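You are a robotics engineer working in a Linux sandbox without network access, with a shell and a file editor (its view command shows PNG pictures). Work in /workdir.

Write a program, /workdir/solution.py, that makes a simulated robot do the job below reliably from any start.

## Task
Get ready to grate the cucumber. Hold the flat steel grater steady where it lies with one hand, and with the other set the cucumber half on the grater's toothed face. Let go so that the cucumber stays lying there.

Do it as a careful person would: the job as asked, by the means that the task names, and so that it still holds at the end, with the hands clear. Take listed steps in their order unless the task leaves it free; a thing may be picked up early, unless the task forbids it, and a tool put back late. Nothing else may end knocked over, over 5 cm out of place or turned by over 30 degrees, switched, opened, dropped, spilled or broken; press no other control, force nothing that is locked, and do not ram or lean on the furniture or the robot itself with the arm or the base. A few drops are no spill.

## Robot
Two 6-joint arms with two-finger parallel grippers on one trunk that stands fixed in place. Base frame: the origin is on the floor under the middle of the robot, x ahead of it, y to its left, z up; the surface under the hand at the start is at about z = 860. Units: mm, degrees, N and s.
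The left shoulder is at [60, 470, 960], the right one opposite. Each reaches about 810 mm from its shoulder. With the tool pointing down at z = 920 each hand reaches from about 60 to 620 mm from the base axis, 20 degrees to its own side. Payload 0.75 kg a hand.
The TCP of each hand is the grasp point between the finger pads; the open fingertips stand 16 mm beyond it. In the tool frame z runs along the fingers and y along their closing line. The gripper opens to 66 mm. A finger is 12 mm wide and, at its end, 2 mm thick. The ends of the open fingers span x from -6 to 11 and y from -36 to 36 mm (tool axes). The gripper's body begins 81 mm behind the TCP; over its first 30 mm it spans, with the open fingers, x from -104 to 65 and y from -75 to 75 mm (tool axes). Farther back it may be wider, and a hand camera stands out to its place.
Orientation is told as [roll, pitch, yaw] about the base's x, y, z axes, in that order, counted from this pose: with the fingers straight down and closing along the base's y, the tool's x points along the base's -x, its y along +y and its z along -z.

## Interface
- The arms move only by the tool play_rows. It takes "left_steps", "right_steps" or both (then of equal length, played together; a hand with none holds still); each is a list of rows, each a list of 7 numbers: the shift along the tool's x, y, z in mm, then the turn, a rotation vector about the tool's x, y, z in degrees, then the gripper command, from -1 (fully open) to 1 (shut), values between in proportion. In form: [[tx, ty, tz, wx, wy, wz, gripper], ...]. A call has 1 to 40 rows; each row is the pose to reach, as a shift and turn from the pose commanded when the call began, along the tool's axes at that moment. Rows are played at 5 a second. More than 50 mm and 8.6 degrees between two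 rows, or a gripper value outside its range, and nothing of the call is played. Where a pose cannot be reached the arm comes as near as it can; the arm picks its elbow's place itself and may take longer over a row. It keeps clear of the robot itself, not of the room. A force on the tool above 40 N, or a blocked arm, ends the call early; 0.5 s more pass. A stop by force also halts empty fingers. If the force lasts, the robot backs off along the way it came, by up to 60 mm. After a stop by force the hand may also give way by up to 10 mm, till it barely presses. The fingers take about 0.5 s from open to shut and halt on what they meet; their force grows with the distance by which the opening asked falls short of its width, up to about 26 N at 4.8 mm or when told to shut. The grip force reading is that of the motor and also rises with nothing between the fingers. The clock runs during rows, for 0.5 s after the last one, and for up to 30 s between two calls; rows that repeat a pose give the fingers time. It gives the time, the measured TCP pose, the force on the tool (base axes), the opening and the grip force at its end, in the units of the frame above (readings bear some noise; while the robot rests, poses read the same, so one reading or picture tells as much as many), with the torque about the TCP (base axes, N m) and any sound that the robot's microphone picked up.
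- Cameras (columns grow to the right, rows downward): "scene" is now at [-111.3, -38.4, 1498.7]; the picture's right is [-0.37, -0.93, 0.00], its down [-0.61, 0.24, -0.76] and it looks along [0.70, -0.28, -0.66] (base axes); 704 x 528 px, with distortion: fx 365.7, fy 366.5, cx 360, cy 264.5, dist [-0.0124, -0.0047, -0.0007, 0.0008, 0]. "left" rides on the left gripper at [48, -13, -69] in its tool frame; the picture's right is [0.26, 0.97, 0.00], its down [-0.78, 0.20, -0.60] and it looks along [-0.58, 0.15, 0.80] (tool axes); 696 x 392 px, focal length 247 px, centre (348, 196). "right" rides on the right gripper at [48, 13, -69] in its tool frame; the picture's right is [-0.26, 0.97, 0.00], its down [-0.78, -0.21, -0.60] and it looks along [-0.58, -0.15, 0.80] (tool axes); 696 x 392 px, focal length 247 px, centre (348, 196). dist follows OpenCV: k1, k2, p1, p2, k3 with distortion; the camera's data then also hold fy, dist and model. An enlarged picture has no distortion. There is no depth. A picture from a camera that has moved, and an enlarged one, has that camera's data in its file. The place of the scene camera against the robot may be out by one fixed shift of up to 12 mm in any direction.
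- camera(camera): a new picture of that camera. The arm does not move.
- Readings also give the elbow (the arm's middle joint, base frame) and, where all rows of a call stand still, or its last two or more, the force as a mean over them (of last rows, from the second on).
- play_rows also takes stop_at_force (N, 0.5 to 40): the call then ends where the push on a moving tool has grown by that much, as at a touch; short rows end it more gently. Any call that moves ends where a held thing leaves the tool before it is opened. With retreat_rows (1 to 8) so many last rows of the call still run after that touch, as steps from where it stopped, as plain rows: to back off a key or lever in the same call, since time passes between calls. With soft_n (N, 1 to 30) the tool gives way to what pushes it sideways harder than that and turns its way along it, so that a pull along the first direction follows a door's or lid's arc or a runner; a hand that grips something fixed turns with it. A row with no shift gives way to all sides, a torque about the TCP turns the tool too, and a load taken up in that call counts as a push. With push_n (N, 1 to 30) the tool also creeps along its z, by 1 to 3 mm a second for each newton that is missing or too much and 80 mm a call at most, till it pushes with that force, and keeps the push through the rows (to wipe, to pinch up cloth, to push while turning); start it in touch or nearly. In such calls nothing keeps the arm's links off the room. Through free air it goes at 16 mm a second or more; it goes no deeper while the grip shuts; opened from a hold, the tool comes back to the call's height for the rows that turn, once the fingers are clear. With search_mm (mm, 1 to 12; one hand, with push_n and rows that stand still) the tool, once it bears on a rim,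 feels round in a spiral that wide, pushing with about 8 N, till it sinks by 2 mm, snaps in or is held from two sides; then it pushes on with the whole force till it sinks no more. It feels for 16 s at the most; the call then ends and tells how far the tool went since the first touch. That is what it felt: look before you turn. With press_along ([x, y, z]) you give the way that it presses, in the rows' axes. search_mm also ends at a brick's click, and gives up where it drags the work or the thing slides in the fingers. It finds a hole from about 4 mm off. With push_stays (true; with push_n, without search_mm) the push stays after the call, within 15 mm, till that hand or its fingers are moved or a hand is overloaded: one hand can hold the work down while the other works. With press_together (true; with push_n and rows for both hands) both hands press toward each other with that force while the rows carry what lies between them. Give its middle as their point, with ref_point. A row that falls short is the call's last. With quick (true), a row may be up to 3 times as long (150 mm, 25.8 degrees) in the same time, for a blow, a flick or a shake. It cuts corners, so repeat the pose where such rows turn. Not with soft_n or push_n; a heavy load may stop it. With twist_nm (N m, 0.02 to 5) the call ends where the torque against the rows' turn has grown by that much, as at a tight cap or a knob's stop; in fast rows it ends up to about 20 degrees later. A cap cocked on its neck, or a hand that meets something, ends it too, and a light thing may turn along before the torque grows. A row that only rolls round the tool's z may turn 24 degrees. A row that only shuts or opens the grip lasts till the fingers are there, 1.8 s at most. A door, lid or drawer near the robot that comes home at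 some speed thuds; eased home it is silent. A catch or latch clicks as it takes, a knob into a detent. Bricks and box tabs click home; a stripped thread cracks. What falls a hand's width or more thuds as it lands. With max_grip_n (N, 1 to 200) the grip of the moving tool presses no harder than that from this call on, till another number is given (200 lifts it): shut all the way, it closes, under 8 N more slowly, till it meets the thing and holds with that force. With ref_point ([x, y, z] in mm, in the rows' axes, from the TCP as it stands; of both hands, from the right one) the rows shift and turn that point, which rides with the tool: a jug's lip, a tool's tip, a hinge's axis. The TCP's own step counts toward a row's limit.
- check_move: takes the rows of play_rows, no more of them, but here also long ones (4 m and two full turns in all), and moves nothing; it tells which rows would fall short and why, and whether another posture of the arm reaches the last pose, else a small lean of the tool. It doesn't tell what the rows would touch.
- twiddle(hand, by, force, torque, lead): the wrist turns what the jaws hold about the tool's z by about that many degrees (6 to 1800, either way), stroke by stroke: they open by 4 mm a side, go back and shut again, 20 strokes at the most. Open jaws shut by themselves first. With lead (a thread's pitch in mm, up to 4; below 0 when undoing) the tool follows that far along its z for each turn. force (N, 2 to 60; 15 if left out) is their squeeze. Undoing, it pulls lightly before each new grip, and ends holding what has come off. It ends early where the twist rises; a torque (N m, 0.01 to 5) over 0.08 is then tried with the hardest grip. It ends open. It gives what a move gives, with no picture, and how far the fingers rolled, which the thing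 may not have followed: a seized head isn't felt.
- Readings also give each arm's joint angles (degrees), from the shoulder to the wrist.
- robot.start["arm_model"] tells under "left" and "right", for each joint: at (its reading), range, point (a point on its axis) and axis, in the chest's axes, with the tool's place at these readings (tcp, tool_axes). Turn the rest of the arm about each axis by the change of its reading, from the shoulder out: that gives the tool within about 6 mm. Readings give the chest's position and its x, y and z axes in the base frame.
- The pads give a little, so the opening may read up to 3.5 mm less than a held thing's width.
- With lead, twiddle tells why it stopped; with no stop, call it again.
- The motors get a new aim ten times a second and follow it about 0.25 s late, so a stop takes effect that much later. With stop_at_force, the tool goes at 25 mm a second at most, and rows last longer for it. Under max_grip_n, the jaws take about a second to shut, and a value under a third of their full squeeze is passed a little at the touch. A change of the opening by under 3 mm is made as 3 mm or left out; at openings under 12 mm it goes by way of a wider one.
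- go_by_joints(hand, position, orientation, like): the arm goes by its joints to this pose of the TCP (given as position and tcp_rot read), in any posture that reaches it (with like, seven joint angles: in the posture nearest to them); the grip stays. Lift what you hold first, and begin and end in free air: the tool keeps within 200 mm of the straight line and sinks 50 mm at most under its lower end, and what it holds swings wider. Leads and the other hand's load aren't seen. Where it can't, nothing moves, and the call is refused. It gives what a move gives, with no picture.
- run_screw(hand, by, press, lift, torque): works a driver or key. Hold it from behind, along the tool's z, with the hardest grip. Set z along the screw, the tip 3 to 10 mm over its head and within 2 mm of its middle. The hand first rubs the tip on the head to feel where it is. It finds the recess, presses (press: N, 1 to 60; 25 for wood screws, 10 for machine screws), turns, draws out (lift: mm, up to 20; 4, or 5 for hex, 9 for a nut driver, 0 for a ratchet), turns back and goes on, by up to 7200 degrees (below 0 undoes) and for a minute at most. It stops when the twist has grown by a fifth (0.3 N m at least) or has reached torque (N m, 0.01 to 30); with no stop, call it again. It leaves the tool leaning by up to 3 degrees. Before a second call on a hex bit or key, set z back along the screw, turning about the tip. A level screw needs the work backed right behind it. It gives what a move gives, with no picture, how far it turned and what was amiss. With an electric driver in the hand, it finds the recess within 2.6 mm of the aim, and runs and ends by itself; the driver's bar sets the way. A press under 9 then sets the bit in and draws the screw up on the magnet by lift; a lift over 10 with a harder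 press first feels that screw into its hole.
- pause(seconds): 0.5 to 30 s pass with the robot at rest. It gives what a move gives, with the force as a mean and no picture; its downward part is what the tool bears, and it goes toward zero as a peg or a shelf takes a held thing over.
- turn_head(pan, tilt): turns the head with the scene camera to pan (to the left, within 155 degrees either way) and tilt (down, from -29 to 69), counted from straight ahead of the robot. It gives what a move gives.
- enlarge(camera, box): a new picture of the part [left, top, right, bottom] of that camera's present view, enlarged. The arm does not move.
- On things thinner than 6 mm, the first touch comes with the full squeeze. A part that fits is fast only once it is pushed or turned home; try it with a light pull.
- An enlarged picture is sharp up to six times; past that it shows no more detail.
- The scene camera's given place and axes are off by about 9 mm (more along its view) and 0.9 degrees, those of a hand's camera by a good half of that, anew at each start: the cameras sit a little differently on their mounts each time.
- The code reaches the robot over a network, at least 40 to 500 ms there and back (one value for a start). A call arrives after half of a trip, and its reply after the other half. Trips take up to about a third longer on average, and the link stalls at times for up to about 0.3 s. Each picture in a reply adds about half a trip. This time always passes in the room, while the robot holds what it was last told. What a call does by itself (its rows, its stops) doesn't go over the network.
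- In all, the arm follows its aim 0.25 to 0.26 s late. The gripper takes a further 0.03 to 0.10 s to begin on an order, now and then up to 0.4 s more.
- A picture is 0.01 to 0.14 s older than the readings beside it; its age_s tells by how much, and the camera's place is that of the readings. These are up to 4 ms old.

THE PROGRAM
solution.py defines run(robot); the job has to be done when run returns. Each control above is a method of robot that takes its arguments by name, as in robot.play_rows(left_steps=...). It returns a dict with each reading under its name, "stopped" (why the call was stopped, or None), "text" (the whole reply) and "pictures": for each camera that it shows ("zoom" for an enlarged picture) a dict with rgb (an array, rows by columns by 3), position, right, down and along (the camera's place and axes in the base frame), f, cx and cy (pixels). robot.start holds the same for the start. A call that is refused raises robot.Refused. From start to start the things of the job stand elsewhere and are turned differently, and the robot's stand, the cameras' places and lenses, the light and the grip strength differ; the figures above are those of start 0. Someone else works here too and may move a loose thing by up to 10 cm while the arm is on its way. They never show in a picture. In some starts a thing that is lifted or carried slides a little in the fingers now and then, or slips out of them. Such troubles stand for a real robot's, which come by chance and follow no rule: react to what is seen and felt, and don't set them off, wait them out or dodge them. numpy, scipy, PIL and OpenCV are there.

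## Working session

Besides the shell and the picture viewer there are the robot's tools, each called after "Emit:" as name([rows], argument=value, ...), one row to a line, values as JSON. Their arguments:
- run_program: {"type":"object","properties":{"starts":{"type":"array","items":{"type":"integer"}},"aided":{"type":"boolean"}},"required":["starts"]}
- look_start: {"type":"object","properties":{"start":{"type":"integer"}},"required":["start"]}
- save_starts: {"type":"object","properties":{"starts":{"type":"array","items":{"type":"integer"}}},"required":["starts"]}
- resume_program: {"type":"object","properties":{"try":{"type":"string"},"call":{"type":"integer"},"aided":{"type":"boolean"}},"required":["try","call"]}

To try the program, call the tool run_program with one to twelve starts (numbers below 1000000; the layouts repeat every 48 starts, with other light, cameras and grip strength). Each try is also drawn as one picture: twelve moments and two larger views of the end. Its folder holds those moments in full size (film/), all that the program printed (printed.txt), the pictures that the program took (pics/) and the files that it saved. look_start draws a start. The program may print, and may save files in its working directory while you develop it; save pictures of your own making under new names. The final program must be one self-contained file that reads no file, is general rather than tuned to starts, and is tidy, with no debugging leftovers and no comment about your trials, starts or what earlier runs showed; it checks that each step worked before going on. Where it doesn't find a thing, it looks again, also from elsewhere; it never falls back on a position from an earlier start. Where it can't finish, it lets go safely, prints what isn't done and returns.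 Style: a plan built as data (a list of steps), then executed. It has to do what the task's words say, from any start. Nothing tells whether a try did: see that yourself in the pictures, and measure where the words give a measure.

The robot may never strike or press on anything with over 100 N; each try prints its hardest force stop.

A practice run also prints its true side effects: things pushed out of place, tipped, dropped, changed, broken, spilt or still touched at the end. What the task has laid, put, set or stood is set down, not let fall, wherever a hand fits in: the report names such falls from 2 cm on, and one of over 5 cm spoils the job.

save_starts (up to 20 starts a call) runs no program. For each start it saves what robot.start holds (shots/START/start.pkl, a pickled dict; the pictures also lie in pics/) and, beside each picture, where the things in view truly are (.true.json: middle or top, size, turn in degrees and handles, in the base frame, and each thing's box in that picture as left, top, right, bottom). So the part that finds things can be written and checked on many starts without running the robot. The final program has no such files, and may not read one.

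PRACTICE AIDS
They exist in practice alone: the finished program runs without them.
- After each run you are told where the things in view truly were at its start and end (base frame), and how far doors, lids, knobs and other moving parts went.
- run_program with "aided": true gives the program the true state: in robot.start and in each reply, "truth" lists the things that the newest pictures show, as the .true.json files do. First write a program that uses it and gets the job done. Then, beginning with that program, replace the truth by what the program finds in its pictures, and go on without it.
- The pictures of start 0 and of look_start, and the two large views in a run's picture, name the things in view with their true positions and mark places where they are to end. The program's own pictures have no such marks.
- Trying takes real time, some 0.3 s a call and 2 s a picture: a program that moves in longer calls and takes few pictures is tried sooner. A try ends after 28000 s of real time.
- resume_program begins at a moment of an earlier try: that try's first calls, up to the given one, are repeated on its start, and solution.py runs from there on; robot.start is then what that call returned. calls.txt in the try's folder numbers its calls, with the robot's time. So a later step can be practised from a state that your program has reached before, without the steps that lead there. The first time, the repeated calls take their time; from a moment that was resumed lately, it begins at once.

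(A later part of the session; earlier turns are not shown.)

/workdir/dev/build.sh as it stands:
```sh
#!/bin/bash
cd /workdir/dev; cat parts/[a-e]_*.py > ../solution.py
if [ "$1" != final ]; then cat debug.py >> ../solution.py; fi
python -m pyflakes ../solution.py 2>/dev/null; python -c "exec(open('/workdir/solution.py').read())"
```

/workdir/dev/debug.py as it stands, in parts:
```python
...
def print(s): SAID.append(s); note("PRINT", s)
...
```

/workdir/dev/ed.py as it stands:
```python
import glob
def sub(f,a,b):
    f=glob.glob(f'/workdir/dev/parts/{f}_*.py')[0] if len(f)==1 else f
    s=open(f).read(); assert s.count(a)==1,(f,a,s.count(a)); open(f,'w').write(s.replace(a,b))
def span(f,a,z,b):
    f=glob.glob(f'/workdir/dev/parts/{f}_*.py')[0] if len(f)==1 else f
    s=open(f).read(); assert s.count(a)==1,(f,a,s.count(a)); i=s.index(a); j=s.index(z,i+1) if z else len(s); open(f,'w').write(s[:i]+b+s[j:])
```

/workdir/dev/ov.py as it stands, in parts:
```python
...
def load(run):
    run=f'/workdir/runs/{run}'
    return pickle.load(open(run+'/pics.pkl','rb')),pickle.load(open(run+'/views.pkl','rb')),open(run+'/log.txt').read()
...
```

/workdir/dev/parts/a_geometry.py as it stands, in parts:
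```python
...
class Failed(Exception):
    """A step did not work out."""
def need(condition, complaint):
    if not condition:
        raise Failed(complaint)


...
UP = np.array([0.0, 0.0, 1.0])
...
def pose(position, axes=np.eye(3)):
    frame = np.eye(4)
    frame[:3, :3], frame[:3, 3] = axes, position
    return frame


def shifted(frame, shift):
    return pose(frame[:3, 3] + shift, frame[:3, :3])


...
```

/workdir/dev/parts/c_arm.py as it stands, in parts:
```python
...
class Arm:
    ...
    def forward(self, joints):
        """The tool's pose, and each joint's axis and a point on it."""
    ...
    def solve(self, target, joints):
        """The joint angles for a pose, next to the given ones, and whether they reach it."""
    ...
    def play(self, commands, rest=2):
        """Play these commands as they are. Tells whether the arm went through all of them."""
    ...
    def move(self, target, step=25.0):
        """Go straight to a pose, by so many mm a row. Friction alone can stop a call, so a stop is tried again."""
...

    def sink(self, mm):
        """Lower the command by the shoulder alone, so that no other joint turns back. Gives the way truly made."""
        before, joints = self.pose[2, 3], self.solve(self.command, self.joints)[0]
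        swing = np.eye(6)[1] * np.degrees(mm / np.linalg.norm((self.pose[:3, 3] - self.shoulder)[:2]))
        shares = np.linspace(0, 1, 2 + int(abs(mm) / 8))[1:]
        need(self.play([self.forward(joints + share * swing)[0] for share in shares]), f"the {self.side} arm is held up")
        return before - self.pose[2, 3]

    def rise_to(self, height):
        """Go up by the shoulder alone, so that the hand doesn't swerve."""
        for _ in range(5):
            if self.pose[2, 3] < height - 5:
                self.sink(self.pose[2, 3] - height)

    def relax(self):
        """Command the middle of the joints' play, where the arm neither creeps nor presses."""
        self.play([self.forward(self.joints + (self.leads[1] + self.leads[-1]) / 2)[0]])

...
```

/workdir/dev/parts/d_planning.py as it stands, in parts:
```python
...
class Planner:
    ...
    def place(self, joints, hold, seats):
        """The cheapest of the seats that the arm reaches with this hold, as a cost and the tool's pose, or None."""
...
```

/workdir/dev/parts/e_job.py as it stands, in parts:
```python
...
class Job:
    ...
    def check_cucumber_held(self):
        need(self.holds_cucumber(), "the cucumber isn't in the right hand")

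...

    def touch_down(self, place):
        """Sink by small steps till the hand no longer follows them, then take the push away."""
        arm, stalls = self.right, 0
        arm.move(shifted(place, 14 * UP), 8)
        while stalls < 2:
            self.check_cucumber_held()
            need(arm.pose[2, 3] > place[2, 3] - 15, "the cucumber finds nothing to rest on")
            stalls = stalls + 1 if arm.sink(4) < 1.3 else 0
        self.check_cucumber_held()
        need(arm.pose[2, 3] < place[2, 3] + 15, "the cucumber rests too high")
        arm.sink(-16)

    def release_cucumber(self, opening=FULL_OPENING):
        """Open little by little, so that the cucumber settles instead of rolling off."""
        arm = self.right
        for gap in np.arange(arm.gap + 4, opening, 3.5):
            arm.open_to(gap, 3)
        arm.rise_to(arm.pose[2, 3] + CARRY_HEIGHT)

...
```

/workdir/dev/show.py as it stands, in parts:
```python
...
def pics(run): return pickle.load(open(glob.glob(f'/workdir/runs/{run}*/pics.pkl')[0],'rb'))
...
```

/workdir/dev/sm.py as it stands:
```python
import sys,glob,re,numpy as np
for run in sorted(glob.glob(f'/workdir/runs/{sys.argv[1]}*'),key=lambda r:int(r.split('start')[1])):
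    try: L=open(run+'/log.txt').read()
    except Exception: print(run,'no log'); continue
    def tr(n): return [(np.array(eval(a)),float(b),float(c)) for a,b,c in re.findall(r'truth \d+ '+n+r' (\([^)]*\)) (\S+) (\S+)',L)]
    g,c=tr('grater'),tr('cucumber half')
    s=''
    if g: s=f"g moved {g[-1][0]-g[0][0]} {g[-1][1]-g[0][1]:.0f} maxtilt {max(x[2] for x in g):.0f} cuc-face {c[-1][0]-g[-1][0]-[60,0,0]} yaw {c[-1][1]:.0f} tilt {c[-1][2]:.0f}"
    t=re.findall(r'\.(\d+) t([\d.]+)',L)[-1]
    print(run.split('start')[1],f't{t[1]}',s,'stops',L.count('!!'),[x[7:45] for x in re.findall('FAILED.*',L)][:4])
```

Emit:
run_program(starts=[8,18,19,20,22,23,24,25,27,29,30,31], aided=true)

```text
start 8: the program ran to its end; ended at 121 s after 83 calls; force stops 0; side effects: none; picture: runs/017_start8/film.png
truly, at the start (base frame, mm): grater middle [516.0, 14.0, 878.0], turned -90.0 degrees; cucumber half middle [609.0, -177.0, 879.0], turned -83.0 degrees; plate middle [550.0, 0.0, 871.0], turned -90.0 degrees; teaspoon middle [700.0, -275.0, 867.0], turned -6.0 degrees; mask brush middle [691.0, -396.0, 864.0], turned 8.0 degrees; spoon middle [710.0, -335.0, 869.0], turned 3.0 degrees; small glass bowl middle [690.0, 300.0, 884.0], turned -90.0 degrees
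truly, at the end (base frame, mm): grater middle [515.0, 14.0, 878.0], turned -91.0 degrees; cucumber half middle [582.0, 18.0, 893.0], turned -136.0 degrees; kitchen scale tare button middle [640.0, -609.0, 879.0], slid to -0.0 (shut 0.0, open 2.0); small glass bowl middle [690.0, 300.0, 884.0], turned -90.0 degrees
truly, parts that move: kitchen scale tare button slides from 0 (shut) to 2 (open) mm: -0 at the start, -0 to -0 on the way, -0 at the end
1  The cucumber hal

start 18: the program ran to its end; ended at 135 s after 80 calls; force stops 0; side effects: none; picture: runs/017_start18/film.png
truly, at the start (base frame, mm): grater middle [466.0, 14.0, 878.0], turned -90.0 degrees; cucumber half middle [449.0, -199.0, 879.0], turned 131.0 degrees; plate middle [500.0, 0.0, 871.0], turned -90.0 degrees; teaspoon middle [650.0, -275.0, 867.0], turned -6.0 degrees; mask brush middle [641.0, -396.0, 864.0], turned 8.0 degrees; spoon middle [660.0, -335.0, 869.0], turned 3.0 degrees
truly, at the end (base frame, mm): grater middle [466.0, 12.0, 878.0], turned -89.0 degrees; cucumber half middle [517.0, 4.0, 894.0], turned 43.0 degrees; kitchen scale tare button middle [590.0, -609.0, 879.0], slid to -0.0 (shut 0.0, open 2.0); small glass bowl middle [640.0, 300.0, 884.0], turned -90.0 degrees; tea strainer middle [630.0, 500.0, 884.0], turned 75.0 degrees; mask brush middle [641.0, -396.0, 864.0], turned 8.0 degrees
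truly, parts that move: kitchen scale tare button slides from 0 (shut) to 2 (open) mm: -0 at the start, -0 to -0 on the way, -0 at the end
1  The cucumber hal

start 19: the program ran to its end; ended at 124 s after 78 calls; force stops 0; side effects: none; picture: runs/017_start19/film.png
truly, at the start (base frame, mm): grater middle [466.0, 64.0, 878.0], turned -90.0 degrees; cucumber half middle [527.0, -146.0, 879.0], turned -22.0 degrees; plate middle [500.0, 50.0, 871.0], turned -90.0 degrees; small glass bowl middle [640.0, 350.0, 884.0], turned -90.0 degrees
truly, at the end (base frame, mm): grater middle [465.0, 63.0, 878.0], turned -90.0 degrees; cucumber half middle [516.0, 59.0, 894.0], turned 43.0 degrees; kitchen scale tare button middle [590.0, -559.0, 879.0], slid to -0.0 (shut 0.0, open 2.0); small glass bowl middle [640.0, 350.0, 884.0], turned -90.0 degrees; tea strainer middle [630.0, 550.0, 884.0], turned 75.0 degrees; plate middle [500.0, 50.0, 871.0], turned -90.0 degrees; kitchen scale middle [680.0, -510.0, 869.0], turned -94.0 degrees
truly, parts that move: kitchen scale tare button slides from 0 (shut) to 2 (open) mm: -0 at the start, -0 to -0 on the way, -0 at the end
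1  The cucumber hal

start 20: the program ran to its end; ended at 141 s after 81 calls; force stops 0; side effects: none; picture: runs/017_start20/film.png
truly, at the start (base frame, mm): grater middle [416.0, -36.0, 878.0], turned -90.0 degrees; cucumber half middle [491.0, -212.0, 879.0], turned -179.0 degrees; plate middle [450.0, -50.0, 871.0], turned -90.0 degrees; small glass bowl middle [590.0, 250.0, 884.0], turned -90.0 degrees; teaspoon middle [600.0, -325.0, 867.0], turned -6.0 degrees; spoon middle [610.0, -385.0, 869.0], turned 3.0 degrees; mask brush middle [591.0, -446.0, 864.0], turned 8.0 degrees
truly, at the end (base frame, mm): grater middle [415.0, -36.0, 878.0], turned -91.0 degrees; cucumber half middle [481.0, -39.0, 893.0], turned -158.0 degrees; tea strainer middle [580.0, 450.0, 884.0], turned 75.0 degrees; kitchen scale tare button middle [540.0, -659.0, 879.0], slid to -0.0 (shut 0.0, open 2.0); small glass bowl middle [590.0, 250.0, 884.0], turned -90.0 degrees; mask brush middle [591.0, -446.0, 864.0], turned 8.0 degrees; kitchen scale middle [630.0, -610.0, 869.0], turned -94.0 degrees; sponge middle [580.0, 620.0, 876.0]; spoon middle [610.0, -385.0, 869.0], turned 3.0 degrees; teaspoon middle [600.0, -325.0, 867.0], turned -6.0 degrees
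truly, parts that move: kitchen scale tare button slides from 0 (shut) to 2 (open) mm: -0 at the start, -0 to -0 on the way, -0 at the end
1  The cucumber hal

start 22: the program ran to its end; ended at 126 s after 74 calls; force stops 0; side effects: none; picture: runs/017_start22/film.png
truly, at the start (base frame, mm): grater middle [416.0, -37.0, 878.0], turned -90.0 degrees; cucumber half middle [337.0, -280.0, 879.0], turned -126.0 degrees; plate middle [450.0, -50.0, 871.0], turned -90.0 degrees; teaspoon middle [600.0, -325.0, 867.0], turned -6.0 degrees; spoon middle [610.0, -385.0, 869.0], turned 3.0 degrees; mask brush middle [590.0, -446.0, 864.0], turned 8.0 degrees; small glass bowl middle [590.0, 250.0, 884.0], turned -90.0 degrees
truly, at the end (base frame, mm): grater middle [415.0, -38.0, 878.0], turned -90.0 degrees; cucumber half middle [478.0, -36.0, 893.0], turned 29.0 degrees; tea strainer middle [580.0, 450.0, 884.0], turned 75.0 degrees; kitchen scale tare button middle [540.0, -659.0, 879.0], slid to -0.0 (shut 0.0, open 2.0); small glass bowl middle [590.0, 250.0, 884.0], turned -90.0 degrees; mask brush middle [590.0, -446.0, 864.0], turned 8.0 degrees; kitchen scale middle [630.0, -610.0, 869.0], turned -94.0 degrees; sponge middle [580.0, 620.0, 876.0]; spoon middle [610.0, -385.0, 869.0], turned 3.0 degrees; teaspoon middle [600.0, -325.0, 867.0], turned -6.0 degrees
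truly, parts that move: kitchen scale tare button slides from 0 (shut) to 2 (open) mm: -0 at the start, -0 to -0 on the way, -0 at the end
1  The cucumber hal

start 23: the program ran to its end; ended at 131 s after 78 calls; force stops 0; side effects: none; picture: runs/017_start23/film.png
truly, at the start (base frame, mm): grater middle [516.0, 13.0, 878.0], turned -90.0 degrees; cucumber half middle [468.0, -256.0, 879.0], turned -41.0 degrees; plate middle [550.0, 0.0, 871.0], turned -90.0 degrees
truly, at the end (base frame, mm): grater middle [514.0, 12.0, 878.0], turned -90.0 degrees; cucumber half middle [583.0, 17.0, 892.0], turned -120.0 degrees; kitchen scale tare button middle [640.0, -609.0, 879.0], slid to -0.0 (shut 0.0, open 2.0); small glass bowl middle [690.0, 300.0, 884.0], turned -90.0 degrees
truly, parts that move: kitchen scale tare button slides from 0 (shut) to 2 (open) mm: -0 at the start, -0 to -0 on the way, -0 at the end
1  The cucumber hal

start 24: the program ran to its end; ended at 122 s after 78 calls; force stops 0; side effects: none; picture: runs/017_start24/film.png
truly, at the start (base frame, mm): grater middle [466.0, 64.0, 878.0], turned -90.0 degrees; cucumber half middle [445.0, -285.0, 879.0], turned -168.0 degrees; plate middle [500.0, 50.0, 871.0], turned -90.0 degrees; sponge middle [630.0, 720.0, 876.0]; tea strainer middle [630.0, 550.0, 884.0], turned 75.0 degrees; teaspoon middle [650.0, -225.0, 867.0], turned -6.0 degrees; dish brush middle [580.0, 1030.0, 930.0], turned -82.0 degrees; mask brush middle [641.0, -346.0, 864.0], turned 8.0 degrees; spoon middle [660.0, -285.0, 869.0], turned 3.0 degrees
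truly, at the end (base frame, mm): grater middle [466.0, 65.0, 878.0], turned -91.0 degrees; cucumber half middle [535.0, 65.0, 892.0], turned -130.0 degrees; kitchen scale tare button middle [590.0, -559.0, 879.0], slid to -0.0 (shut 0.0, open 2.0); small glass bowl middle [640.0, 350.0, 884.0], turned -90.0 degrees; plate middle [500.0, 50.0, 871.0], turned -90.0 degrees; tea strainer middle [630.0, 550.0, 884.0], turned 75.0 degrees; kitchen scale middle [680.0, -510.0, 869.0], turned -94.0 degrees; mask brush middle [641.0, -346.0, 864.0], turned 8.0 degrees
truly, parts that move: kitchen scale tare button slides from 0 (shut) to 2 (open) mm: -0 at the start, -0 to -0 on the way, -0 at the end
1  The cucumber hal

start 25: the program ran to its end; ended at 124 s after 80 calls; force stops 0; side effects: none; picture: runs/017_start25/film.png
truly, at the start (base frame, mm): grater middle [516.0, 63.0, 878.0], turned -90.0 degrees; cucumber half middle [495.0, -191.0, 879.0], turned 32.0 degrees; plate middle [550.0, 50.0, 871.0], turned -90.0 degrees; teaspoon middle [700.0, -225.0, 867.0], turned -6.0 degrees; mask brush middle [690.0, -346.0, 864.0], turned 8.0 degrees; spoon middle [710.0, -285.0, 869.0], turned 3.0 degrees
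truly, at the end (base frame, mm): grater middle [515.0, 63.0, 878.0], turned -90.0 degrees; cucumber half middle [562.0, 52.0, 894.0], turned 56.0 degrees; kitchen scale tare button middle [640.0, -559.0, 879.0], slid to -0.0 (shut 0.0, open 2.0); small glass bowl middle [690.0, 350.0, 884.0], turned -90.0 degrees
truly, parts that move: kitchen scale tare button slides from 0 (shut) to 2 (open) mm: -0 at the start, -0 to -0 on the way, -0 at the end
1  The cucumber hal

start 27: the program ran to its end; ended at 141 s after 75 calls; force stops 0; side effects: none; picture: runs/017_start27/film.png
truly, at the start (base frame, mm): grater middle [466.0, 13.0, 878.0], turned -90.0 degrees; cucumber half middle [388.0, -234.0, 879.0], turned -106.0 degrees; plate middle [500.0, 0.0, 871.0], turned -90.0 degrees; small glass bowl middle [640.0, 300.0, 884.0], turned -90.0 degrees; teaspoon middle [650.0, -275.0, 867.0], turned -6.0 degrees
truly, at the end (base frame, mm): grater middle [466.0, 12.0, 878.0], turned -90.0 degrees; cucumber half middle [530.0, 18.0, 893.0], turned -133.0 degrees; kitchen scale tare button middle [590.0, -609.0, 879.0], slid to -0.0 (shut 0.0, open 2.0); small glass bowl middle [640.0, 300.0, 884.0], turned -90.0 degrees; tea strainer middle [630.0, 500.0, 884.0], turned 75.0 degrees; mask brush middle [640.0, -396.0, 864.0], turned 8.0 degrees
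truly, parts that move: kitchen scale tare button slides from 0 (shut) to 2 (open) mm: -0 at the start, -0 to -0 on the way, -0 at the end
1  The cucumber hal

start 29: the program ran to its end; ended at 139 s after 79 calls; force stops 0; side effects: none; picture: runs/017_start29/film.png
truly, at the start (base frame, mm): grater middle [466.0, -37.0, 878.0], turned -90.0 degrees; cucumber half middle [521.0, -307.0, 879.0], turned 152.0 degrees; plate middle [500.0, -50.0, 871.0], turned -90.0 degrees
truly, at the end (base frame, mm): grater middle [465.0, -37.0, 878.0], turned -90.0 degrees; cucumber half middle [527.0, -33.0, 893.0], turned -132.0 degrees; tea strainer middle [630.0, 450.0, 884.0], turned 75.0 degrees; kitchen scale tare button middle [590.0, -659.0, 879.0], slid to -0.0 (shut 0.0, open 2.0); small glass bowl middle [640.0, 250.0, 884.0], turned -90.0 degrees; mask brush middle [640.0, -446.0, 864.0], turned 8.0 degrees
truly, parts that move: kitchen scale tare button slides from 0 (shut) to 2 (open) mm: -0 at the start, -0 to -0 on the way, -0 at the end
1  The cucumber hal

start 30: the program ran to its end; ended at 127 s after 79 calls; force stops 0; side effects: none; picture: runs/017_start30/film.png
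truly, at the start (base frame, mm): grater middle [466.0, 64.0, 878.0], turned -90.0 degrees; cucumber half middle [539.0, -121.0, 879.0], turned 9.0 degrees; plate middle [500.0, 50.0, 871.0], turned -90.0 degrees; teaspoon middle [650.0, -225.0, 867.0], turned -6.0 degrees; mask brush middle [641.0, -346.0, 864.0], turned 8.0 degrees; spoon middle [660.0, -285.0, 869.0], turned 3.0 degrees
truly, at the end (base frame, mm): grater middle [466.0, 63.0, 878.0], turned -91.0 degrees; cucumber half middle [519.0, 55.0, 894.0], turned 51.0 degrees; kitchen scale tare button middle [590.0, -559.0, 879.0], slid to -0.0 (shut 0.0, open 2.0); small glass bowl middle [640.0, 350.0, 884.0], turned -90.0 degrees; tea strainer middle [630.0, 550.0, 884.0], turned 75.0 degrees; plate middle [500.0, 50.0, 871.0], turned -90.0 degrees; kitchen scale middle [680.0, -510.0, 869.0], turned -94.0 degrees
truly, parts that move: kitchen scale tare button slides from 0 (shut) to 2 (open) mm: -0 at the start, -0 to -0 on the way, -0 at the end
1  The cucumber hal

start 31: the program ran to its end; ended at 114 s after 75 calls; force stops 2, the hardest at 40 N; side effects: none; picture: runs/017_start31/film.png
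truly, at the start (base frame, mm): grater middle [416.0, 163.0, 878.0], turned -90.0 degrees; cucumber half middle [436.0, -50.0, 879.0], turned -137.0 degrees; plate middle [450.0, 150.0, 871.0], turned -90.0 degrees; small glass bowl middle [590.0, 450.0, 884.0], turned -90.0 degrees; teaspoon middle [600.0, -125.0, 867.0], turned -6.0 degrees; large glass bowl middle [750.0, 485.0, 895.0], turned -90.0 degrees; mask brush middle [590.0, -246.0, 864.0], turned 8.0 degrees; spoon middle [610.0, -185.0, 869.0], turned 3.0 degrees; tea strainer middle [580.0, 650.0, 884.0], turned 75.0 degrees
truly, at the end (base frame, mm): grater middle [416.0, 164.0, 878.0], turned -91.0 degrees; cucumber half middle [470.0, 165.0, 894.0], turned -123.0 degrees; kitchen scale tare button middle [540.0, -459.0, 879.0], slid to -0.0 (shut 0.0, open 2.0); plate middle [450.0, 150.0, 871.0], turned -90.0 degrees; small glass bowl middle [590.0, 450.0, 884.0], turned -90.0 degrees; kitchen scale middle [630.0, -410.0, 869.0], turned -94.0 degrees
truly, parts that move: kitchen scale tare button slides from 0 (shut) to 2 (open) mm: -0 at the start, -0 to -0 on the way, -0 at the end
3 Could not let go of the cucumber: the right arm is held up. Could not find the cucumber: the right arm is held up. The cucumber hal
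```

```bash
cd /workdir/dev; python sm.py 017
```

```text
8 t116.9 g moved [-1.  0.  0.] -1 maxtilt 5 cuc-face [ 7.  4. 15.] yaw -136 tilt 23 stops 0 []
18 t130.8 g moved [ 0. -2.  0.] 1 maxtilt 5 cuc-face [-9. -8. 16.] yaw 43 tilt 4 stops 0 []
19 t119.2 g moved [-1. -1.  0.] 0 maxtilt 5 cuc-face [-9. -4. 16.] yaw 43 tilt 4 stops 0 []
20 t135.6 g moved [-1.  0.  0.] -1 maxtilt 5 cuc-face [ 6. -3. 15.] yaw -158 tilt 8 stops 0 []
22 t122.2 g moved [-1. -1.  0.] 0 maxtilt 5 cuc-face [ 3.  2. 15.] yaw 29 tilt 3 stops 0 []
23 t126.8 g moved [-2. -1.  0.] 0 maxtilt 5 cuc-face [ 9.  5. 14.] yaw -120 tilt 7 stops 0 []
24 t118.3 g moved [0. 1. 0.] -1 maxtilt 5 cuc-face [ 9.  0. 14.] yaw -130 tilt 7 stops 0 []
25 t119.8 g moved [-1.  0.  0.] 0 maxtilt 5 cuc-face [-13. -11.  16.] yaw 56 tilt 5 stops 0 []
27 t136.8 g moved [ 0. -1.  0.] 0 maxtilt 5 cuc-face [ 4.  6. 15.] yaw -133 tilt 7 stops 0 []
29 t134.3 g moved [-1.  0.  0.] 0 maxtilt 5 cuc-face [ 2.  4. 15.] yaw -132 tilt 7 stops 0 []
30 t122.2 g moved [ 0. -1.  0.] -1 maxtilt 5 cuc-face [-7. -8. 16.] yaw 51 tilt 4 stops 0 []
31 t109.8 g moved [0. 1. 0.] -1 maxtilt 5 cuc-face [-6.  1. 16.] yaw -123 tilt 7 stops 2 ['the right arm is held up', 'the right arm is held up']
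```

```bash
cd /workdir/dev; sed -n '/== set the cucumber/,/== clear the hands/p' ../runs/017_start31/log.txt | cut -c1-135 | grep -v truth | head -42; python - <<'E'
import pickle,glob,numpy as np
for r in sorted(glob.glob('/workdir/runs/01[127]*')):
    P=pickle.load(open(r+'/pics.pkl','rb')); first={}; moved={}
    for n,cam,p,t in P:
        for x in t or []:
            if 'centre' not in x: continue
            c=np.array(x['centre']); first.setdefault(x['name'],c); d=np.linalg.norm(c-first[x['name']])
            if d>4 and not (x['name']=='cucumber half' and c[2]>884): moved[x['name']]=round(d)
    if moved: print(r[-12:],moved)
E
```

```text
== set the cucumber on the face call 42 t64
    .43 t67.0 r rows 13 [453.7 142.6 923.3] F [-19.  -29.4  -3. ] gap 38.30 12.80 Lz 893.10 0.70
   move r [455.1 145.7 929.8] h55 p49 r4 err [-1.4 -3.1 -6.5] q [57.1 54.8 40.8  1.3 35.8  3.7]
  follow 16 (array([ 0.1, -0.2, -2.4]), 1, 'vs expected', array([ 0.1, -0.2, -2.4]))
    .45 t68.8 r rows 4 [455.  148.1 931.8] F [-20.9 -30.7  -2.2] gap 38.30 13.60 Lz 893.10 1.30
   move r [455.3 145.7 931. ] h55 p49 r4 err [-0.3  2.4  0.8] q [57.1 56.4 36.2  2.  38.4  2.5]
    .46 t70.4 r rows 5 [459.5 152.2 914.5] F [-19.7 -31.4  -2.2] gap 38.30 14.00 Lz 893.10 0.20
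   move r [458.8 150.6 915. ] h55 p49 r4 err [ 0.7  1.6 -0.5] q [57.1 59.  34.8  1.2 36.7  2.9]
    .47 t71.7 r rows 3 [459.7 152.2 910.3] F [-16.6 -24.9   0.3] gap 38.30 13.10 Lz 893.10 1.10
    .48 t73.0 r rows 3 [459.8 152.7 910. ] F [-10.6 -14.7   3.4] gap 38.30 13.50 Lz 893.10 0.20
    .49 t74.2 r rows 3 [460.3 153.1 909.1] F [-16.2 -25.4   2.3] gap 38.30 13.00 Lz 893.10 0.50
    .50 t75.9 r rows 5 [460.5 153.5 908.6] F [ 0.9  1.1 -1.8] gap 38.30 13.00 Lz 893.10 1.20
== let go of the cucumber call 50 t76
    .51 t77.4 r rows 3 [460.2 152.2 908. ] F [-12.9 -19.4  -4.1] gap 42.20 0.10 Lz 893.10 1.00
    .52 t78.6 r rows 3 [460.2 152.3 908.4] F [-5.3 -7.6 -1.9] gap 46.20 0.00 Lz 893.10 1.00
    .53 t79.9 r rows 3 [460.  152.6 908.8] F [ -6.6 -10.6  -2.1] gap 49.20 0.00 Lz 893.10 0.90
    .54 t81.2 r rows 3 [460.1 152.7 909.2] F [ -6.3 -10.6  -1.2] gap 53.10 0.10 Lz 893.10 0.10
    .55 t82.4 r rows 3 [460.5 152.7 909.5] F [-2.4 -4.  -1.4] gap 56.10 0.10 Lz 893.10 0.10
    .56 t83.7 r rows 3 [460.5 152.7 909.7] F [-3.1 -4.3 -1.5] gap 60.10 0.10 Lz 893.10 0.60
    .57 t84.9 r rows 3 [460.5 152.8 909.9] F [-2.6 -5.1 -0.9] gap 63.40 0.10 Lz 893.10 -0.70
    .58 t87.2 r rows 8 [461.  154.6 932.4] F [16.  24.5 -2.5] gap 63.40 0.10 Lz 893.10 -0.10
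  !! 59 right stopped in row 2 (right hand): the force on the tool passed its limit at 40 N (the readings are from after the stop); the
    .59 t88.2 r rows 5 [461.2 155.2 938.2] F [4.4 7.4 3.5] gap 63.40 0.10 Lz 893.10 1.00
FAILED the right arm is held up
PRINT Could not let go of the cucumber: the right arm is held up.
== find the cucumber call 59 t88
    .60 t89.8 r rows 5 [460.7 154.5 936.3] F [ 7.8 13.6 -3.1] gap 63.40 0.00 Lz 893.10 0.70
  !! 61 right stopped in row 5 (right hand): the force on the tool passed its limit at 40 N (the readings are from after the stop); the
    .61 t91.3 r rows 5 [461.3 154.5 955.4] F [5.5 9.2 3.4] gap 63.40 0.10 Lz 893.30 -0.80
FAILED the right arm is held up
PRINT Could not find the cucumber: the right arm is held up.
== find the cucumber call 61 t91
    .62 t96.4 r rows 22 [ 290.3 -479.5 1076.4] F [ 1.2  0.8 -8.8] gap 63.40 0.10 Lz 893.40 0.30
   move r [ 290. -480. 1080.] h-0 p0 r0 err [ 0.3  0.5 -3.6] q [ -3.9 -24.4 110.9   1.7  93.4  -3.9]
  cucumber 17 (array([488.1, 167.5, 879. ]), -130)
  cucumber 18 (array([474.2, 161.8, 891.2]), -124)
== clear the hands call 65 t98
s/011_start1 {'lid': 196}
/011_start14 {'lid': 196}
s/011_start6 {'grater': 6}
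s/012_start2 {'lid': 115, 'plate': 8, 'grater': 6}
s/012_start5 {'grater': 4}
s/017_start8 {'cucumber half': 4}
```

```bash
cd /workdir/dev; for r in ../runs/017*; do sed -n '/== set the cucumber/,/== let go of the cuc/p' $r/log.txt | grep 'truth.*cucumber' | tail -1 | awk '{printf "%s ", $7}'; done; echo; cat > e6.py <<'E'
from ed import *
span('c','    def sink(self, mm):','    def relax','''    def sink(self, mm):
        """Lower the command by the shoulder alone, so that no other joint turns back. Tells whether it went through."""
        joints = self.solve(self.command, self.joints)[0]
        swing = np.eye(6)[1] * np.degrees(mm / np.linalg.norm((self.pose[:3, 3] - self.shoulder)[:2]))
        return self.play([self.forward(joints + share * swing)[0] for share in np.linspace(0, 1, 2 + int(abs(mm) / 6))[1:]])

    def rise_to(self, height):
        """Go up by the shoulder alone, so that the hand doesn't swerve."""
        for _ in range(8):
            if self.pose[2, 3] > height - 5:
                return
            self.sink(min(self.pose[2, 3] - height, -9))
        raise Failed(f"the {self.side} arm doesn't rise")

''')
span('e','    def touch_down(self, place):','    def release_cucumber','''    def touch_down(self, place):
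        """Sink by small steps till the hand no longer follows them, then take the push away."""
        arm = self.right
        arm.move(shifted(place, 14 * UP), 8)
        heights = [arm.pose[2, 3]]
        for _ in range(24):
            heights = heights + [arm.pose[2, 3]] if arm.sink(4) else []
            self.check_cucumber_held()
            need(arm.pose[2, 3] > place[2, 3] - 22, "the cucumber finds nothing to rest on")
            if len(heights) > 3 and heights[-4] - heights[-1] < 3.5:
                need(heights[-1] < place[2, 3] + 20, "the cucumber rests too high")
                arm.sink(-18)
                return
        raise Failed("the cucumber doesn't come to rest")

''')
E
python e6.py; python - <<'E'
import sys; sys.path.insert(0,'/workdir/dev')
from ed import *
sub('e','''            heights = heights + [arm.pose[2, 3]] if arm.sink(4) else []
''','''            went_through = arm.sink(4)
            heights = heights + [arm.pose[2, 3]] if went_through else []
''')
E
./build.sh
```

```text
894.0) 894.0) 893.0) 893.0) 893.0) 892.0) 894.0) 893.0) 893.0) 894.0) 894.0) 893.0) 
```

Emit:
run_program(starts=[1009,2017,3026,4060,5023,6062,7011,8029,9057,10018])

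```text
start 1009: the program ran to its end; ended at 318 s after 172 calls; force stops 0; side effects: none; picture: runs/018_start1009/film.png
truly, at the start (base frame, mm): grater middle [466.0, 13.0, 878.0], turned -90.0 degrees; cucumber half middle [580.0, -188.0, 879.0], turned 106.0 degrees; plate middle [500.0, 0.0, 871.0], turned -90.0 degrees; teaspoon middle [650.0, -275.0, 867.0], turned -6.0 degrees; small glass bowl middle [640.0, 300.0, 884.0], turned -90.0 degrees; mask brush middle [640.0, -396.0, 864.0], turned 8.0 degrees; spoon middle [660.0, -335.0, 869.0], turned 3.0 degrees
truly, at the end (base frame, mm): grater middle [465.0, 12.0, 878.0], turned -91.0 degrees; cucumber half middle [522.0, 1.0, 893.0], turned 38.0 degrees; kitchen scale tare button middle [590.0, -609.0, 879.0], slid to -0.0 (shut 0.0, open 2.0); small glass bowl middle [640.0, 300.0, 884.0], turned -90.0 degrees; tea strainer middle [630.0, 500.0, 884.0], turned 75.0 degrees; mask brush middle [640.0, -396.0, 864.0], turned 8.0 degrees
truly, parts that move: kitchen scale tare button slides from 0 (shut) to 2 (open) mm: -0 at the start, -0 to -0 on the way, -0 at the end
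3 Could not measure the face: the right hand can't bring the cucumber to Could not measure the face: the right hand can't get at the cucumber. The cucumber hal

start 2017: the program ran to its end; ended at 130 s after 78 calls; force stops 0; side effects: none; picture: runs/018_start2017/film.png
truly, at the start (base frame, mm): grater middle [466.0, 13.0, 878.0], turned -90.0 degrees; cucumber half middle [580.0, -188.0, 879.0], turned 106.0 degrees; plate middle [500.0, 0.0, 871.0], turned -90.0 degrees
truly, at the end (base frame, mm): grater middle [466.0, 11.0, 878.0], turned -91.0 degrees; cucumber half middle [525.0, 1.0, 893.0], turned 51.0 degrees; kitchen scale tare button middle [590.0, -609.0, 879.0], slid to -0.0 (shut 0.0, open 2.0); small glass bowl middle [640.0, 300.0, 884.0], turned -90.0 degrees; tea strainer middle [630.0, 500.0, 884.0], turned 75.0 degrees; mask brush middle [640.0, -396.0, 864.0], turned 8.0 degrees
truly, parts that move: kitchen scale tare button slides from 0 (shut) to 2 (open) mm: -0 at the start, -0 to -0 on the way, -0 at the end
1  The cucumber hal

start 3026: the program ran to its end; ended at 136 s after 75 calls; force stops 0; side effects: none; picture: runs/018_start3026/film.png
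truly, at the start (base frame, mm): grater middle [466.0, 13.0, 878.0], turned -90.0 degrees; cucumber half middle [512.0, -326.0, 879.0], turned -102.0 degrees; plate middle [500.0, 0.0, 871.0], turned -90.0 degrees; teaspoon middle [650.0, -275.0, 867.0], turned -6.0 degrees; mask brush middle [640.0, -396.0, 864.0], turned 8.0 degrees
truly, at the end (base frame, mm): grater middle [465.0, 12.0, 878.0], turned -90.0 degrees; cucumber half middle [533.0, 13.0, 892.0], turned -137.0 degrees; kitchen scale tare button middle [590.0, -609.0, 879.0], slid to -0.0 (shut 0.0, open 2.0); small glass bowl middle [640.0, 300.0, 884.0], turned -90.0 degrees; tea strainer middle [630.0, 500.0, 884.0], turned 75.0 degrees; mask brush middle [640.0, -396.0, 864.0], turned 8.0 degrees
truly, parts that move: kitchen scale tare button slides from 0 (shut) to 2 (open) mm: -0 at the start, -0 to -0 on the way, -0 at the end
1  The cucumber hal

start 4060: the program ran to its end; ended at 351 s after 193 calls; force stops 2, the hardest at 40 N; side effects: none; picture: runs/018_start4060/film.png
truly, at the start (base frame, mm): grater middle [416.0, 163.0, 878.0], turned -90.0 degrees; cucumber half middle [401.0, -182.0, 879.0], turned 127.0 degrees; plate middle [450.0, 150.0, 871.0], turned -90.0 degrees; teaspoon middle [600.0, -125.0, 867.0], turned -6.0 degrees; mask brush middle [590.0, -246.0, 864.0], turned 8.0 degrees; spoon middle [610.0, -185.0, 869.0], turned 3.0 degrees; small glass bowl middle [590.0, 450.0, 884.0], turned -90.0 degrees
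truly, at the end (base frame, mm): grater middle [417.0, 160.0, 878.0], turned -92.0 degrees; cucumber half middle [450.0, 155.0, 895.0], turned 50.0 degrees; kitchen scale tare button middle [540.0, -459.0, 879.0], slid to -0.0 (shut 0.0, open 2.0); plate middle [450.0, 150.0, 871.0], turned -90.0 degrees; small glass bowl middle [590.0, 450.0, 884.0], turned -90.0 degrees; kitchen scale middle [630.0, -410.0, 869.0], turned -94.0 degrees; mask brush middle [590.0, -246.0, 864.0], turned 8.0 degrees
truly, parts that move: kitchen scale tare button slides from 0 (shut) to 2 (open) mm: -0 at the start, -0 to -0 on the way, -0 at the end
4 Could not measure the face: the right hand can't bring the cucumber to Could not measure the face: the right hand can't get at the cucumber. Could not measure the face: the right hand can't get at the cucumber. The cucumber hal

start 5023: the program ran to its end; ended at 143 s after 77 calls; force stops 2, the hardest at 40 N; side effects: none; picture: runs/018_start5023/film.png
truly, at the start (base frame, mm): grater middle [416.0, 164.0, 878.0], turned -90.0 degrees; cucumber half middle [436.0, -50.0, 879.0], turned -137.0 degrees; plate middle [450.0, 150.0, 871.0], turned -90.0 degrees; teaspoon middle [600.0, -125.0, 867.0], turned -6.0 degrees; mask brush middle [591.0, -246.0, 864.0], turned 8.0 degrees; spoon middle [610.0, -185.0, 869.0], turned 3.0 degrees; small glass bowl middle [590.0, 450.0, 884.0], turned -90.0 degrees
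truly, at the end (base frame, mm): grater middle [416.0, 161.0, 878.0], turned -90.0 degrees; cucumber half middle [470.0, 168.0, 894.0], turned -123.0 degrees; kitchen scale tare button middle [540.0, -459.0, 879.0], slid to -0.0 (shut 0.0, open 2.0); plate middle [450.0, 150.0, 871.0], turned -90.0 degrees; small glass bowl middle [590.0, 450.0, 884.0], turned -90.0 degrees; kitchen scale middle [630.0, -410.0, 869.0], turned -94.0 degrees
truly, parts that move: kitchen scale tare button slides from 0 (shut) to 2 (open) mm: -0 at the start, -0 to -0 on the way, -0 at the end
1  The cucumber hal

start 6062: the program ran to its end; ended at 140 s after 80 calls; force stops 0; side effects: none; picture: runs/018_start6062/film.png
truly, at the start (base frame, mm): grater middle [416.0, 64.0, 878.0], turned -90.0 degrees; cucumber half middle [535.0, -130.0, 879.0], turned -107.0 degrees; plate middle [450.0, 50.0, 871.0], turned -90.0 degrees; teaspoon middle [600.0, -225.0, 867.0], turned -6.0 degrees; small glass bowl middle [590.0, 350.0, 884.0], turned -90.0 degrees; spoon middle [610.0, -285.0, 869.0], turned 3.0 degrees; mask brush middle [591.0, -346.0, 864.0], turned 8.0 degrees
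truly, at the end (base frame, mm): grater middle [416.0, 63.0, 878.0], turned -91.0 degrees; cucumber half middle [486.0, 66.0, 892.0], turned -128.0 degrees; kitchen scale tare button middle [540.0, -559.0, 879.0], slid to -0.0 (shut 0.0, open 2.0); small glass bowl middle [590.0, 350.0, 884.0], turned -90.0 degrees; kitchen scale middle [630.0, -510.0, 869.0], turned -94.0 degrees; tea strainer middle [580.0, 550.0, 884.0], turned 75.0 degrees; mask brush middle [591.0, -346.0, 864.0], turned 8.0 degrees; plate middle [450.0, 50.0, 871.0], turned -90.0 degrees
truly, parts that move: kitchen scale tare button slides from 0 (shut) to 2 (open) mm: -0 at the start, -0 to -0 on the way, -0 at the end
1  The cucumber hal

start 7011: the program ran to its end; ended at 137 s after 82 calls; force stops 0; side effects: none; picture: runs/018_start7011/film.png
truly, at the start (base frame, mm): grater middle [516.0, -37.0, 878.0], turned -90.0 degrees; cucumber half middle [563.0, -227.0, 879.0], turned 90.0 degrees; plate middle [550.0, -50.0, 871.0], turned -90.0 degrees; teaspoon middle [700.0, -325.0, 867.0], turned -6.0 degrees
truly, at the end (base frame, mm): grater middle [515.0, -37.0, 878.0], turned -90.0 degrees; cucumber half middle [569.0, -43.0, 893.0], turned 47.0 degrees; kitchen scale tare button middle [640.0, -659.0, 879.0], slid to -0.0 (shut 0.0, open 2.0); tea strainer middle [680.0, 450.0, 884.0], turned 75.0 degrees
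truly, parts that move: kitchen scale tare button slides from 0 (shut) to 2 (open) mm: -0 at the start, -0 to -0 on the way, -0 at the end
1  The cucumber hal

start 8029: the program ran to its end; ended at 137 s after 91 calls; force stops 8, the hardest at 40 N; side effects: none; picture: runs/018_start8029/film.png
truly, at the start (base frame, mm): grater middle [516.0, 64.0, 878.0], turned -90.0 degrees; cucumber half middle [617.0, -152.0, 879.0], turned -175.0 degrees; plate middle [550.0, 50.0, 871.0], turned -90.0 degrees; teaspoon middle [700.0, -225.0, 867.0], turned -6.0 degrees
truly, at the end (base frame, mm): grater middle [515.0, 63.0, 878.0], turned -90.0 degrees; cucumber half middle [589.0, 63.0, 892.0], turned -125.0 degrees; kitchen scale tare button middle [640.0, -559.0, 879.0], slid to -0.0 (shut 0.0, open 2.0); small glass bowl middle [690.0, 350.0, 884.0], turned -90.0 degrees
truly, parts that move: kitchen scale tare button slides from 0 (shut) to 2 (open) mm: -0 at the start, -0 to -0 on the way, -0 at the end
2 Could not let go of the cucumber: the right arm doesn't rise. The cucumber hal

start 9057: the program ran to its end; ended at 131 s after 80 calls; force stops 0; side effects: none; picture: runs/018_start9057/film.png
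truly, at the start (base frame, mm): grater middle [466.0, 63.0, 878.0], turned -90.0 degrees; cucumber half middle [487.0, -189.0, 879.0], turned 47.0 degrees; plate middle [500.0, 50.0, 871.0], turned -90.0 degrees; teaspoon middle [650.0, -225.0, 867.0], turned -6.0 degrees; small glass bowl middle [640.0, 350.0, 884.0], turned -90.0 degrees; mask brush middle [640.0, -346.0, 864.0], turned 8.0 degrees; spoon middle [660.0, -285.0, 869.0], turned 3.0 degrees
truly, at the end (base frame, mm): grater middle [466.0, 62.0, 878.0], turned -90.0 degrees; cucumber half middle [533.0, 51.0, 892.0], turned 48.0 degrees; kitchen scale tare button middle [590.0, -559.0, 879.0], slid to -0.0 (shut 0.0, open 2.0); small glass bowl middle [640.0, 350.0, 884.0], turned -90.0 degrees; plate middle [500.0, 50.0, 871.0], turned -90.0 degrees; tea strainer middle [630.0, 550.0, 884.0], turned 75.0 degrees; kitchen scale middle [680.0, -510.0, 869.0], turned -94.0 degrees
truly, parts that move: kitchen scale tare button slides from 0 (shut) to 2 (open) mm: -0 at the start, -0 to -0 on the way, -0 at the end
1  The cucumber hal

start 10018: the program ran to its end; ended at 137 s after 79 calls; force stops 0; side effects: none; picture: runs/018_start10018/film.png
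truly, at the start (base frame, mm): grater middle [466.0, 14.0, 878.0], turned -90.0 degrees; cucumber half middle [423.0, -194.0, 879.0], turned 101.0 degrees; plate middle [500.0, 0.0, 871.0], turned -90.0 degrees; small glass bowl middle [640.0, 300.0, 884.0], turned -90.0 degrees; teaspoon middle [650.0, -275.0, 867.0], turned -6.0 degrees; mask brush middle [641.0, -396.0, 864.0], turned 8.0 degrees; spoon middle [660.0, -335.0, 869.0], turned 3.0 degrees
truly, at the end (base frame, mm): grater middle [466.0, 13.0, 878.0], turned -90.0 degrees; cucumber half middle [522.0, 3.0, 893.0], turned 52.0 degrees; kitchen scale tare button middle [590.0, -609.0, 879.0], slid to -0.0 (shut 0.0, open 2.0); small glass bowl middle [640.0, 300.0, 884.0], turned -90.0 degrees; tea strainer middle [630.0, 500.0, 884.0], turned 75.0 degrees; mask brush middle [641.0, -396.0, 864.0], turned 8.0 degrees
truly, parts that move: kitchen scale tare button slides from 0 (shut) to 2 (open) mm: -0 at the start, -0 to -0 on the way, -0 at the end
1  The cucumber hal
```

```bash
cd /workdir/dev; for s in 1009 4060; do echo $s; grep -E '^==|transfer|FAILED|grater fit|plate|  cucumber|mount' ../runs/018_start$s/log.txt | cut -c1-125 | head -48 | grep -v '^== c'; done; sed -n '/== set the cucumber/,/== clear the hands/p' ../runs/018_start8029/log.txt | cut -c1-105 | grep -v -E 'truth|rows 3' | head -32
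```

```text
1009
  mount [ 0.7 -2.1  1.1]
  mount [-0.7  0.6 -6.7]
== find the grater call 10 t11
  grater fit 5 [465.4  14.1 878.7   0.1  -1.3  -0.7] 165 0.83 [48, 165, 163, 50]
  plate [493.4   0.1 880. ]
== hold the grater call 14 t15
  grater fit 6 [446.1  -3.1 876.7  -2.7   2.5  -0.2] 167 0.84 [167, 164, 165, 166]
  grater fit 7 [448.4   0.5 875.1  -4.6   2.3   0.2] 184 0.93 [183, 183, 182, 184]
  grater fit 8 [449.    1.9 875.9  -4.7   2.4   0.2] 184 0.95 [184, 184, 184, 183]
  grater fit 9 [450.5   4.1 875.1  -4.    2.2   0.1] 168 0.85 [167, 168, 168, 167]
== find the cucumber call 25 t42
  cucumber 10 (array([ 573.7, -205.1,  879. ]), 114)
  cucumber 11 (array([ 567.9, -203.5,  879.4]), 104)
  transfer 6.7 x4 [ 567.  -199.6  887.9] h104 p41 r0 58 -> [512.8   2.8 901.3] h54 p39 r4
== measure the face call 28 t43
  grater fit 12 [458.8   5.4 865.3  -1.7  -1.1   3.2] 84 0.94 [83, 83, 84, 83]
  transfer None
  transfer 3.8 x4 [ 576.5 -194.4  887.8] h104 p24 r-10 58 -> [ 458.5 -193.9  887.5] h50 p22 r0
  cucumber 17 (array([ 451. , -205.6,  879. ]), 41)
  cucumber 18 (array([ 447.9, -205.8,  879.5]), 45)
  transfer None
FAILED the right hand can't bring the cucumber to the face
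== find the grater call 69 t116
  grater fit 20 [460.8   9.  878.7   0.1  -1.2  -0.6] 174 0.88 [52, 174, 173, 54]
  plate [498.8  -3.  880. ]
== hold the grater call 78 t133
  grater fit 21 [446.   -3.7 875.2  -3.4   2.5  -0.5] 179 0.90 [179, 179, 178, 179]
  grater fit 22 [447.5  -0.2 874.9  -4.1   2.2  -0.1] 184 0.93 [182, 184, 182, 184]
  grater fit 23 [448.    1.8 875.8  -4.7   2.4   0.1] 183 0.94 [183, 181, 182, 182]
  grater fit 24 [449.5   3.6 874.7  -3.5   2.3  -0.1] 167 0.84 [167, 167, 167, 166]
== find the cucumber call 89 t159
  cucumber 25 (array([ 439.9, -210.6,  879. ]), 43)
  cucumber 26 (array([ 436.9, -211.2,  879.5]), 45)
  transfer 5.7 x4 [ 439.7 -208.4  888. ] h45 p41 r0 58 -> [511.8   2.9 901.3] h54 p39 r4
== measure the face call 92 t161
  grater fit 27 [460.1   7.7 863.5  -2.8  -1.3   2. ] 98 0.97 [98, 97, 97, 97]
  transfer None
  transfer None
FAILED the right hand can't get at the cucumber
== find the grater call 95 t170
  grater fit 29 [461.6  11.7 878.7   0.1  -1.3  -0.8] 174 0.88 [52, 173, 174, 52]
  plate [499.6   1.7 880. ]
== hold the grater call 105 t192
  grater fit 30 [445.8  -4.3 875.7  -3.8   2.5  -0.4] 168 0.85 [168, 167, 166, 166]
  grater fit 31 [448.5  -0.7 875.1  -4.1   2.2  -0.2] 185 0.93 [185, 185, 184, 184]
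4060
  mount [ 2.7 -0.4 -1.8]
  mount [ 6.7 -2.5  5.1]
== find the grater call 10 t12
  grater fit 5 [428.2 179.5 878.6   0.2  -0.9  -0.5] 160 0.90 [53, 160, 160, 55]
  plate [464.2 167.5 880. ]
== hold the grater call 14 t15
  grater fit 6 [406.5 160.5 874.7  -3.6   1.2   2.9] 139 0.74 [137, 137, 138, 139]
  grater fit 7 [406.6 163.3 872.   -4.2   1.2   2.9] 173 0.90 [173, 173, 173, 173]
  grater fit 8 [405.9 165.2 872.7  -4.7   1.3   3.1] 171 0.92 [170, 171, 171, 171]
  grater fit 9 [406.6 166.5 872.   -3.2   1.4   2.9] 163 0.83 [162, 163, 115, 112]
== find the cucumber call 25 t41
  cucumber 10 (array([ 398.2, -190.9,  879. ]), 131)
  cucumber 11 (array([ 392.1, -190.3,  879.4]), 125)
  transfer 14.6 x18 [ 381.8 -175.5  887.9] h-55 p46 r0 58 -> [460.2 149.1 900.4] h54 p49 r4
== measure the face call 28 t42
  grater fit 12 [414.4 157.5 865.7  -2.6  -3.4   3.2] 84 0.91 [84, 84, 84, 84]
  transfer None
  transfer 0.4 x4 [ 397.  -187.1  887.9] h125 p22 r0 58 -> [418.2 -39.  887.5] h61 p22 r0
  cucumber 17 (array([417.1, -45.7, 879. ]), 53)
  cucumber 18 (array([413. , -46.6, 879.4]), 56)
  transfer None
FAILED the right hand can't bring the cucumber to the face
== find the grater call 68 t112
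  grater fit 20 [414.3 160.1 878.6   0.2  -0.9  -0.7] 161 0.88 [46, 160, 161, 47]
  plate [452.3 150.1 880. ]
== hold the grater call 77 t127
  grater fit 21 [404.8 159.6 872.8  -3.8   1.4   2.6] 160 0.81 [160, 160, 160, 160]
  grater fit 22 [406.  162.2 872.5  -4.6   1.4   2.9] 174 0.89 [171, 174, 172, 172]
  grater fit 23 [406.  163.5 872.8  -4.5   1.3   2.8] 179 0.93 [178, 177, 179, 178]
  grater fit 24 [406.7 165.3 872.2  -3.6   1.2   2.6] 163 0.83 [162, 163, 162, 163]
== find the cucumber call 88 t153
  cucumber 25 (array([410.3, -45.3, 879. ]), 53)
  cucumber 26 (array([405.8, -46.4, 879.5]), 56)
  transfer 15.9 x-4 [403.6 -49.8 888. ] h56 p46 r0 58 -> [453.8 152.4 901.5] h54 p49 r4
== measure the face call 91 t154
  grater fit 27 [414.6 155.8 868.7   0.   -3.3   2.7] 99 0.93 [99, 95, 99, 97]
  transfer None
  transfer None
FAILED the right hand can't get at the cucumber
== find the grater call 94 t162
  grater fit 29 [414.1 154.4 878.5   0.1  -1.   -1.4] 164 0.91 [49, 164, 163, 51]
  plate [450.1 144.4 880. ]
== hold the grater call 104 t183
  grater fit 30 [405.4 159.4 872.   -3.8   1.4   2.1] 164 0.83 [163, 164, 164, 163]
  grater fit 31 [406.7 162.  872.5  -4.1   1.2   2.1] 175 0.89 [175, 174, 173, 173]
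== set the cucumber on the face call 44 t67
    .45 t69.8 r rows 13 [567.5  50.3 919.9] F [-27.1 -23.3  -2.4] gap 38.20 11.70 Lz 889.60 0.00
   move r [567.3  50.8 924.7] h55 p49 r4 err [ 0.2 -0.5 -4.8] q [ 42.6  55.9  39.4  18.8  38.3 -20.4]
  follow 17 (array([ 2.1, -0. ,  0.1]), 1, 'vs expected', array([ 2.1, -0. ,  0.1]))
   move r [568.5  52.5 924.8] h55 p49 r4 err [-0.5  0.2  0.6] q [ 42.6  56.2  38.1  19.1  38.9 -20.1]
    .48 t72.8 r rows 5 [573.   56.6 907.8] F [-25.2 -23.5   0.3] gap 38.20 11.30 Lz 889.60 1.20
   move r [571.9  57.4 908.8] h55 p49 r4 err [ 1.1 -0.8 -1. ] q [ 42.7  59.6  34.6  18.3  39.1 -19.9]
    .55 t81.7 r rows 6 [574.1  58.3 898. ] F [23.  18.4  4.1] gap 38.20 11.80 Lz 889.50 0.60
== let go of the cucumber call 55 t82
  !! 63 right stopped in row 10 (right hand): the force on the tool passed its limit at 40 N (the reading
    .63 t92.7 r rows 10 [573.6  59.5 919.6] F [-22.5 -19.6  -2.5] gap 63.20 0.20 Lz 889.60 0.20
    .64 t94.5 r rows 6 [574.   59.7 920.7] F [ 0.7  1.3 -4.7] gap 63.20 0.10 Lz 889.60 -0.10
  !! 65 right stopped in row 4 (right hand): the force on the tool passed its limit at 40 N (the readings
    .65 t95.7 r rows 6 [573.9  58.7 921.8] F [-11.4  -8.9  -1.5] gap 63.20 0.10 Lz 889.60 0.40
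    .66 t97.3 r rows 5 [574.3  58.8 922.8] F [-0.8 -3.6 -5.3] gap 63.20 0.00 Lz 889.60 0.50
  !! 67 right stopped in row 3 (right hand): the force on the tool passed its limit at 40 N (the readings
    .67 t98.4 r rows 5 [573.8  58.7 922.4] F [-18.  -14.6  -2.5] gap 63.20 0.10 Lz 889.60 1.10
    .68 t100.0 r rows 5 [573.4  59.3 923.2] F [ 5.7  5.9 -3.3] gap 63.20 0.10 Lz 889.60 0.20
    .69 t101.6 r rows 5 [574.   59.8 931.8] F [26.8 24.9 -1.4] gap 63.20 0.00 Lz 889.60 0.20
  !! 70 right stopped in row 2 (right hand): the force on the tool passed its limit at 40 N (the readings
    .70 t102.6 r rows 4 [573.2  59.6 933.3] F [3.2 3.6 0.4] gap 63.20 0.00 Lz 889.60 0.90
FAILED the right arm doesn't rise
PRINT Could not let go of the cucumber: the right arm doesn't rise.
== find the cucumber call 70 t103
  !! 71 right stopped in row 7 (right hand): the force on the tool passed its limit at 40 N (the readings
    .71 t105.0 r rows 7 [574.3  59.5 938.3] F [-7.7 -6.5 -1.4] gap 63.20 0.10 Lz 889.60 0.30
  !! 72 right stopped in row 6 (right hand): the force on the tool passed its limit at 40 N (the readings
    .72 t106.9 r rows 6 [574.2  59.7 939.8] F [-11.4  -8.7  -2.1] gap 63.20 0.00 Lz 889.60 0.40
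    .73 t108.7 r rows 6 [574.3  60.3 943.1] F [12.4 11.1 -2.2] gap 63.20 0.10 Lz 889.60 0.40
  !! 74 right stopped in row 3 (right hand): the force on the tool passed its limit at 40 N (the readings
    .74 t109.9 r rows 5 [574.7  59.8 948.9] F [-0.7 -0.6  1.4] gap 63.20 0.00 Lz 889.60 -0.30
    .75 t111.3 r rows 4 [574.6  60.  949.2] F [-0.9  0.  -2.1] gap 63.20 0.10 Lz 889.60 0.20
```

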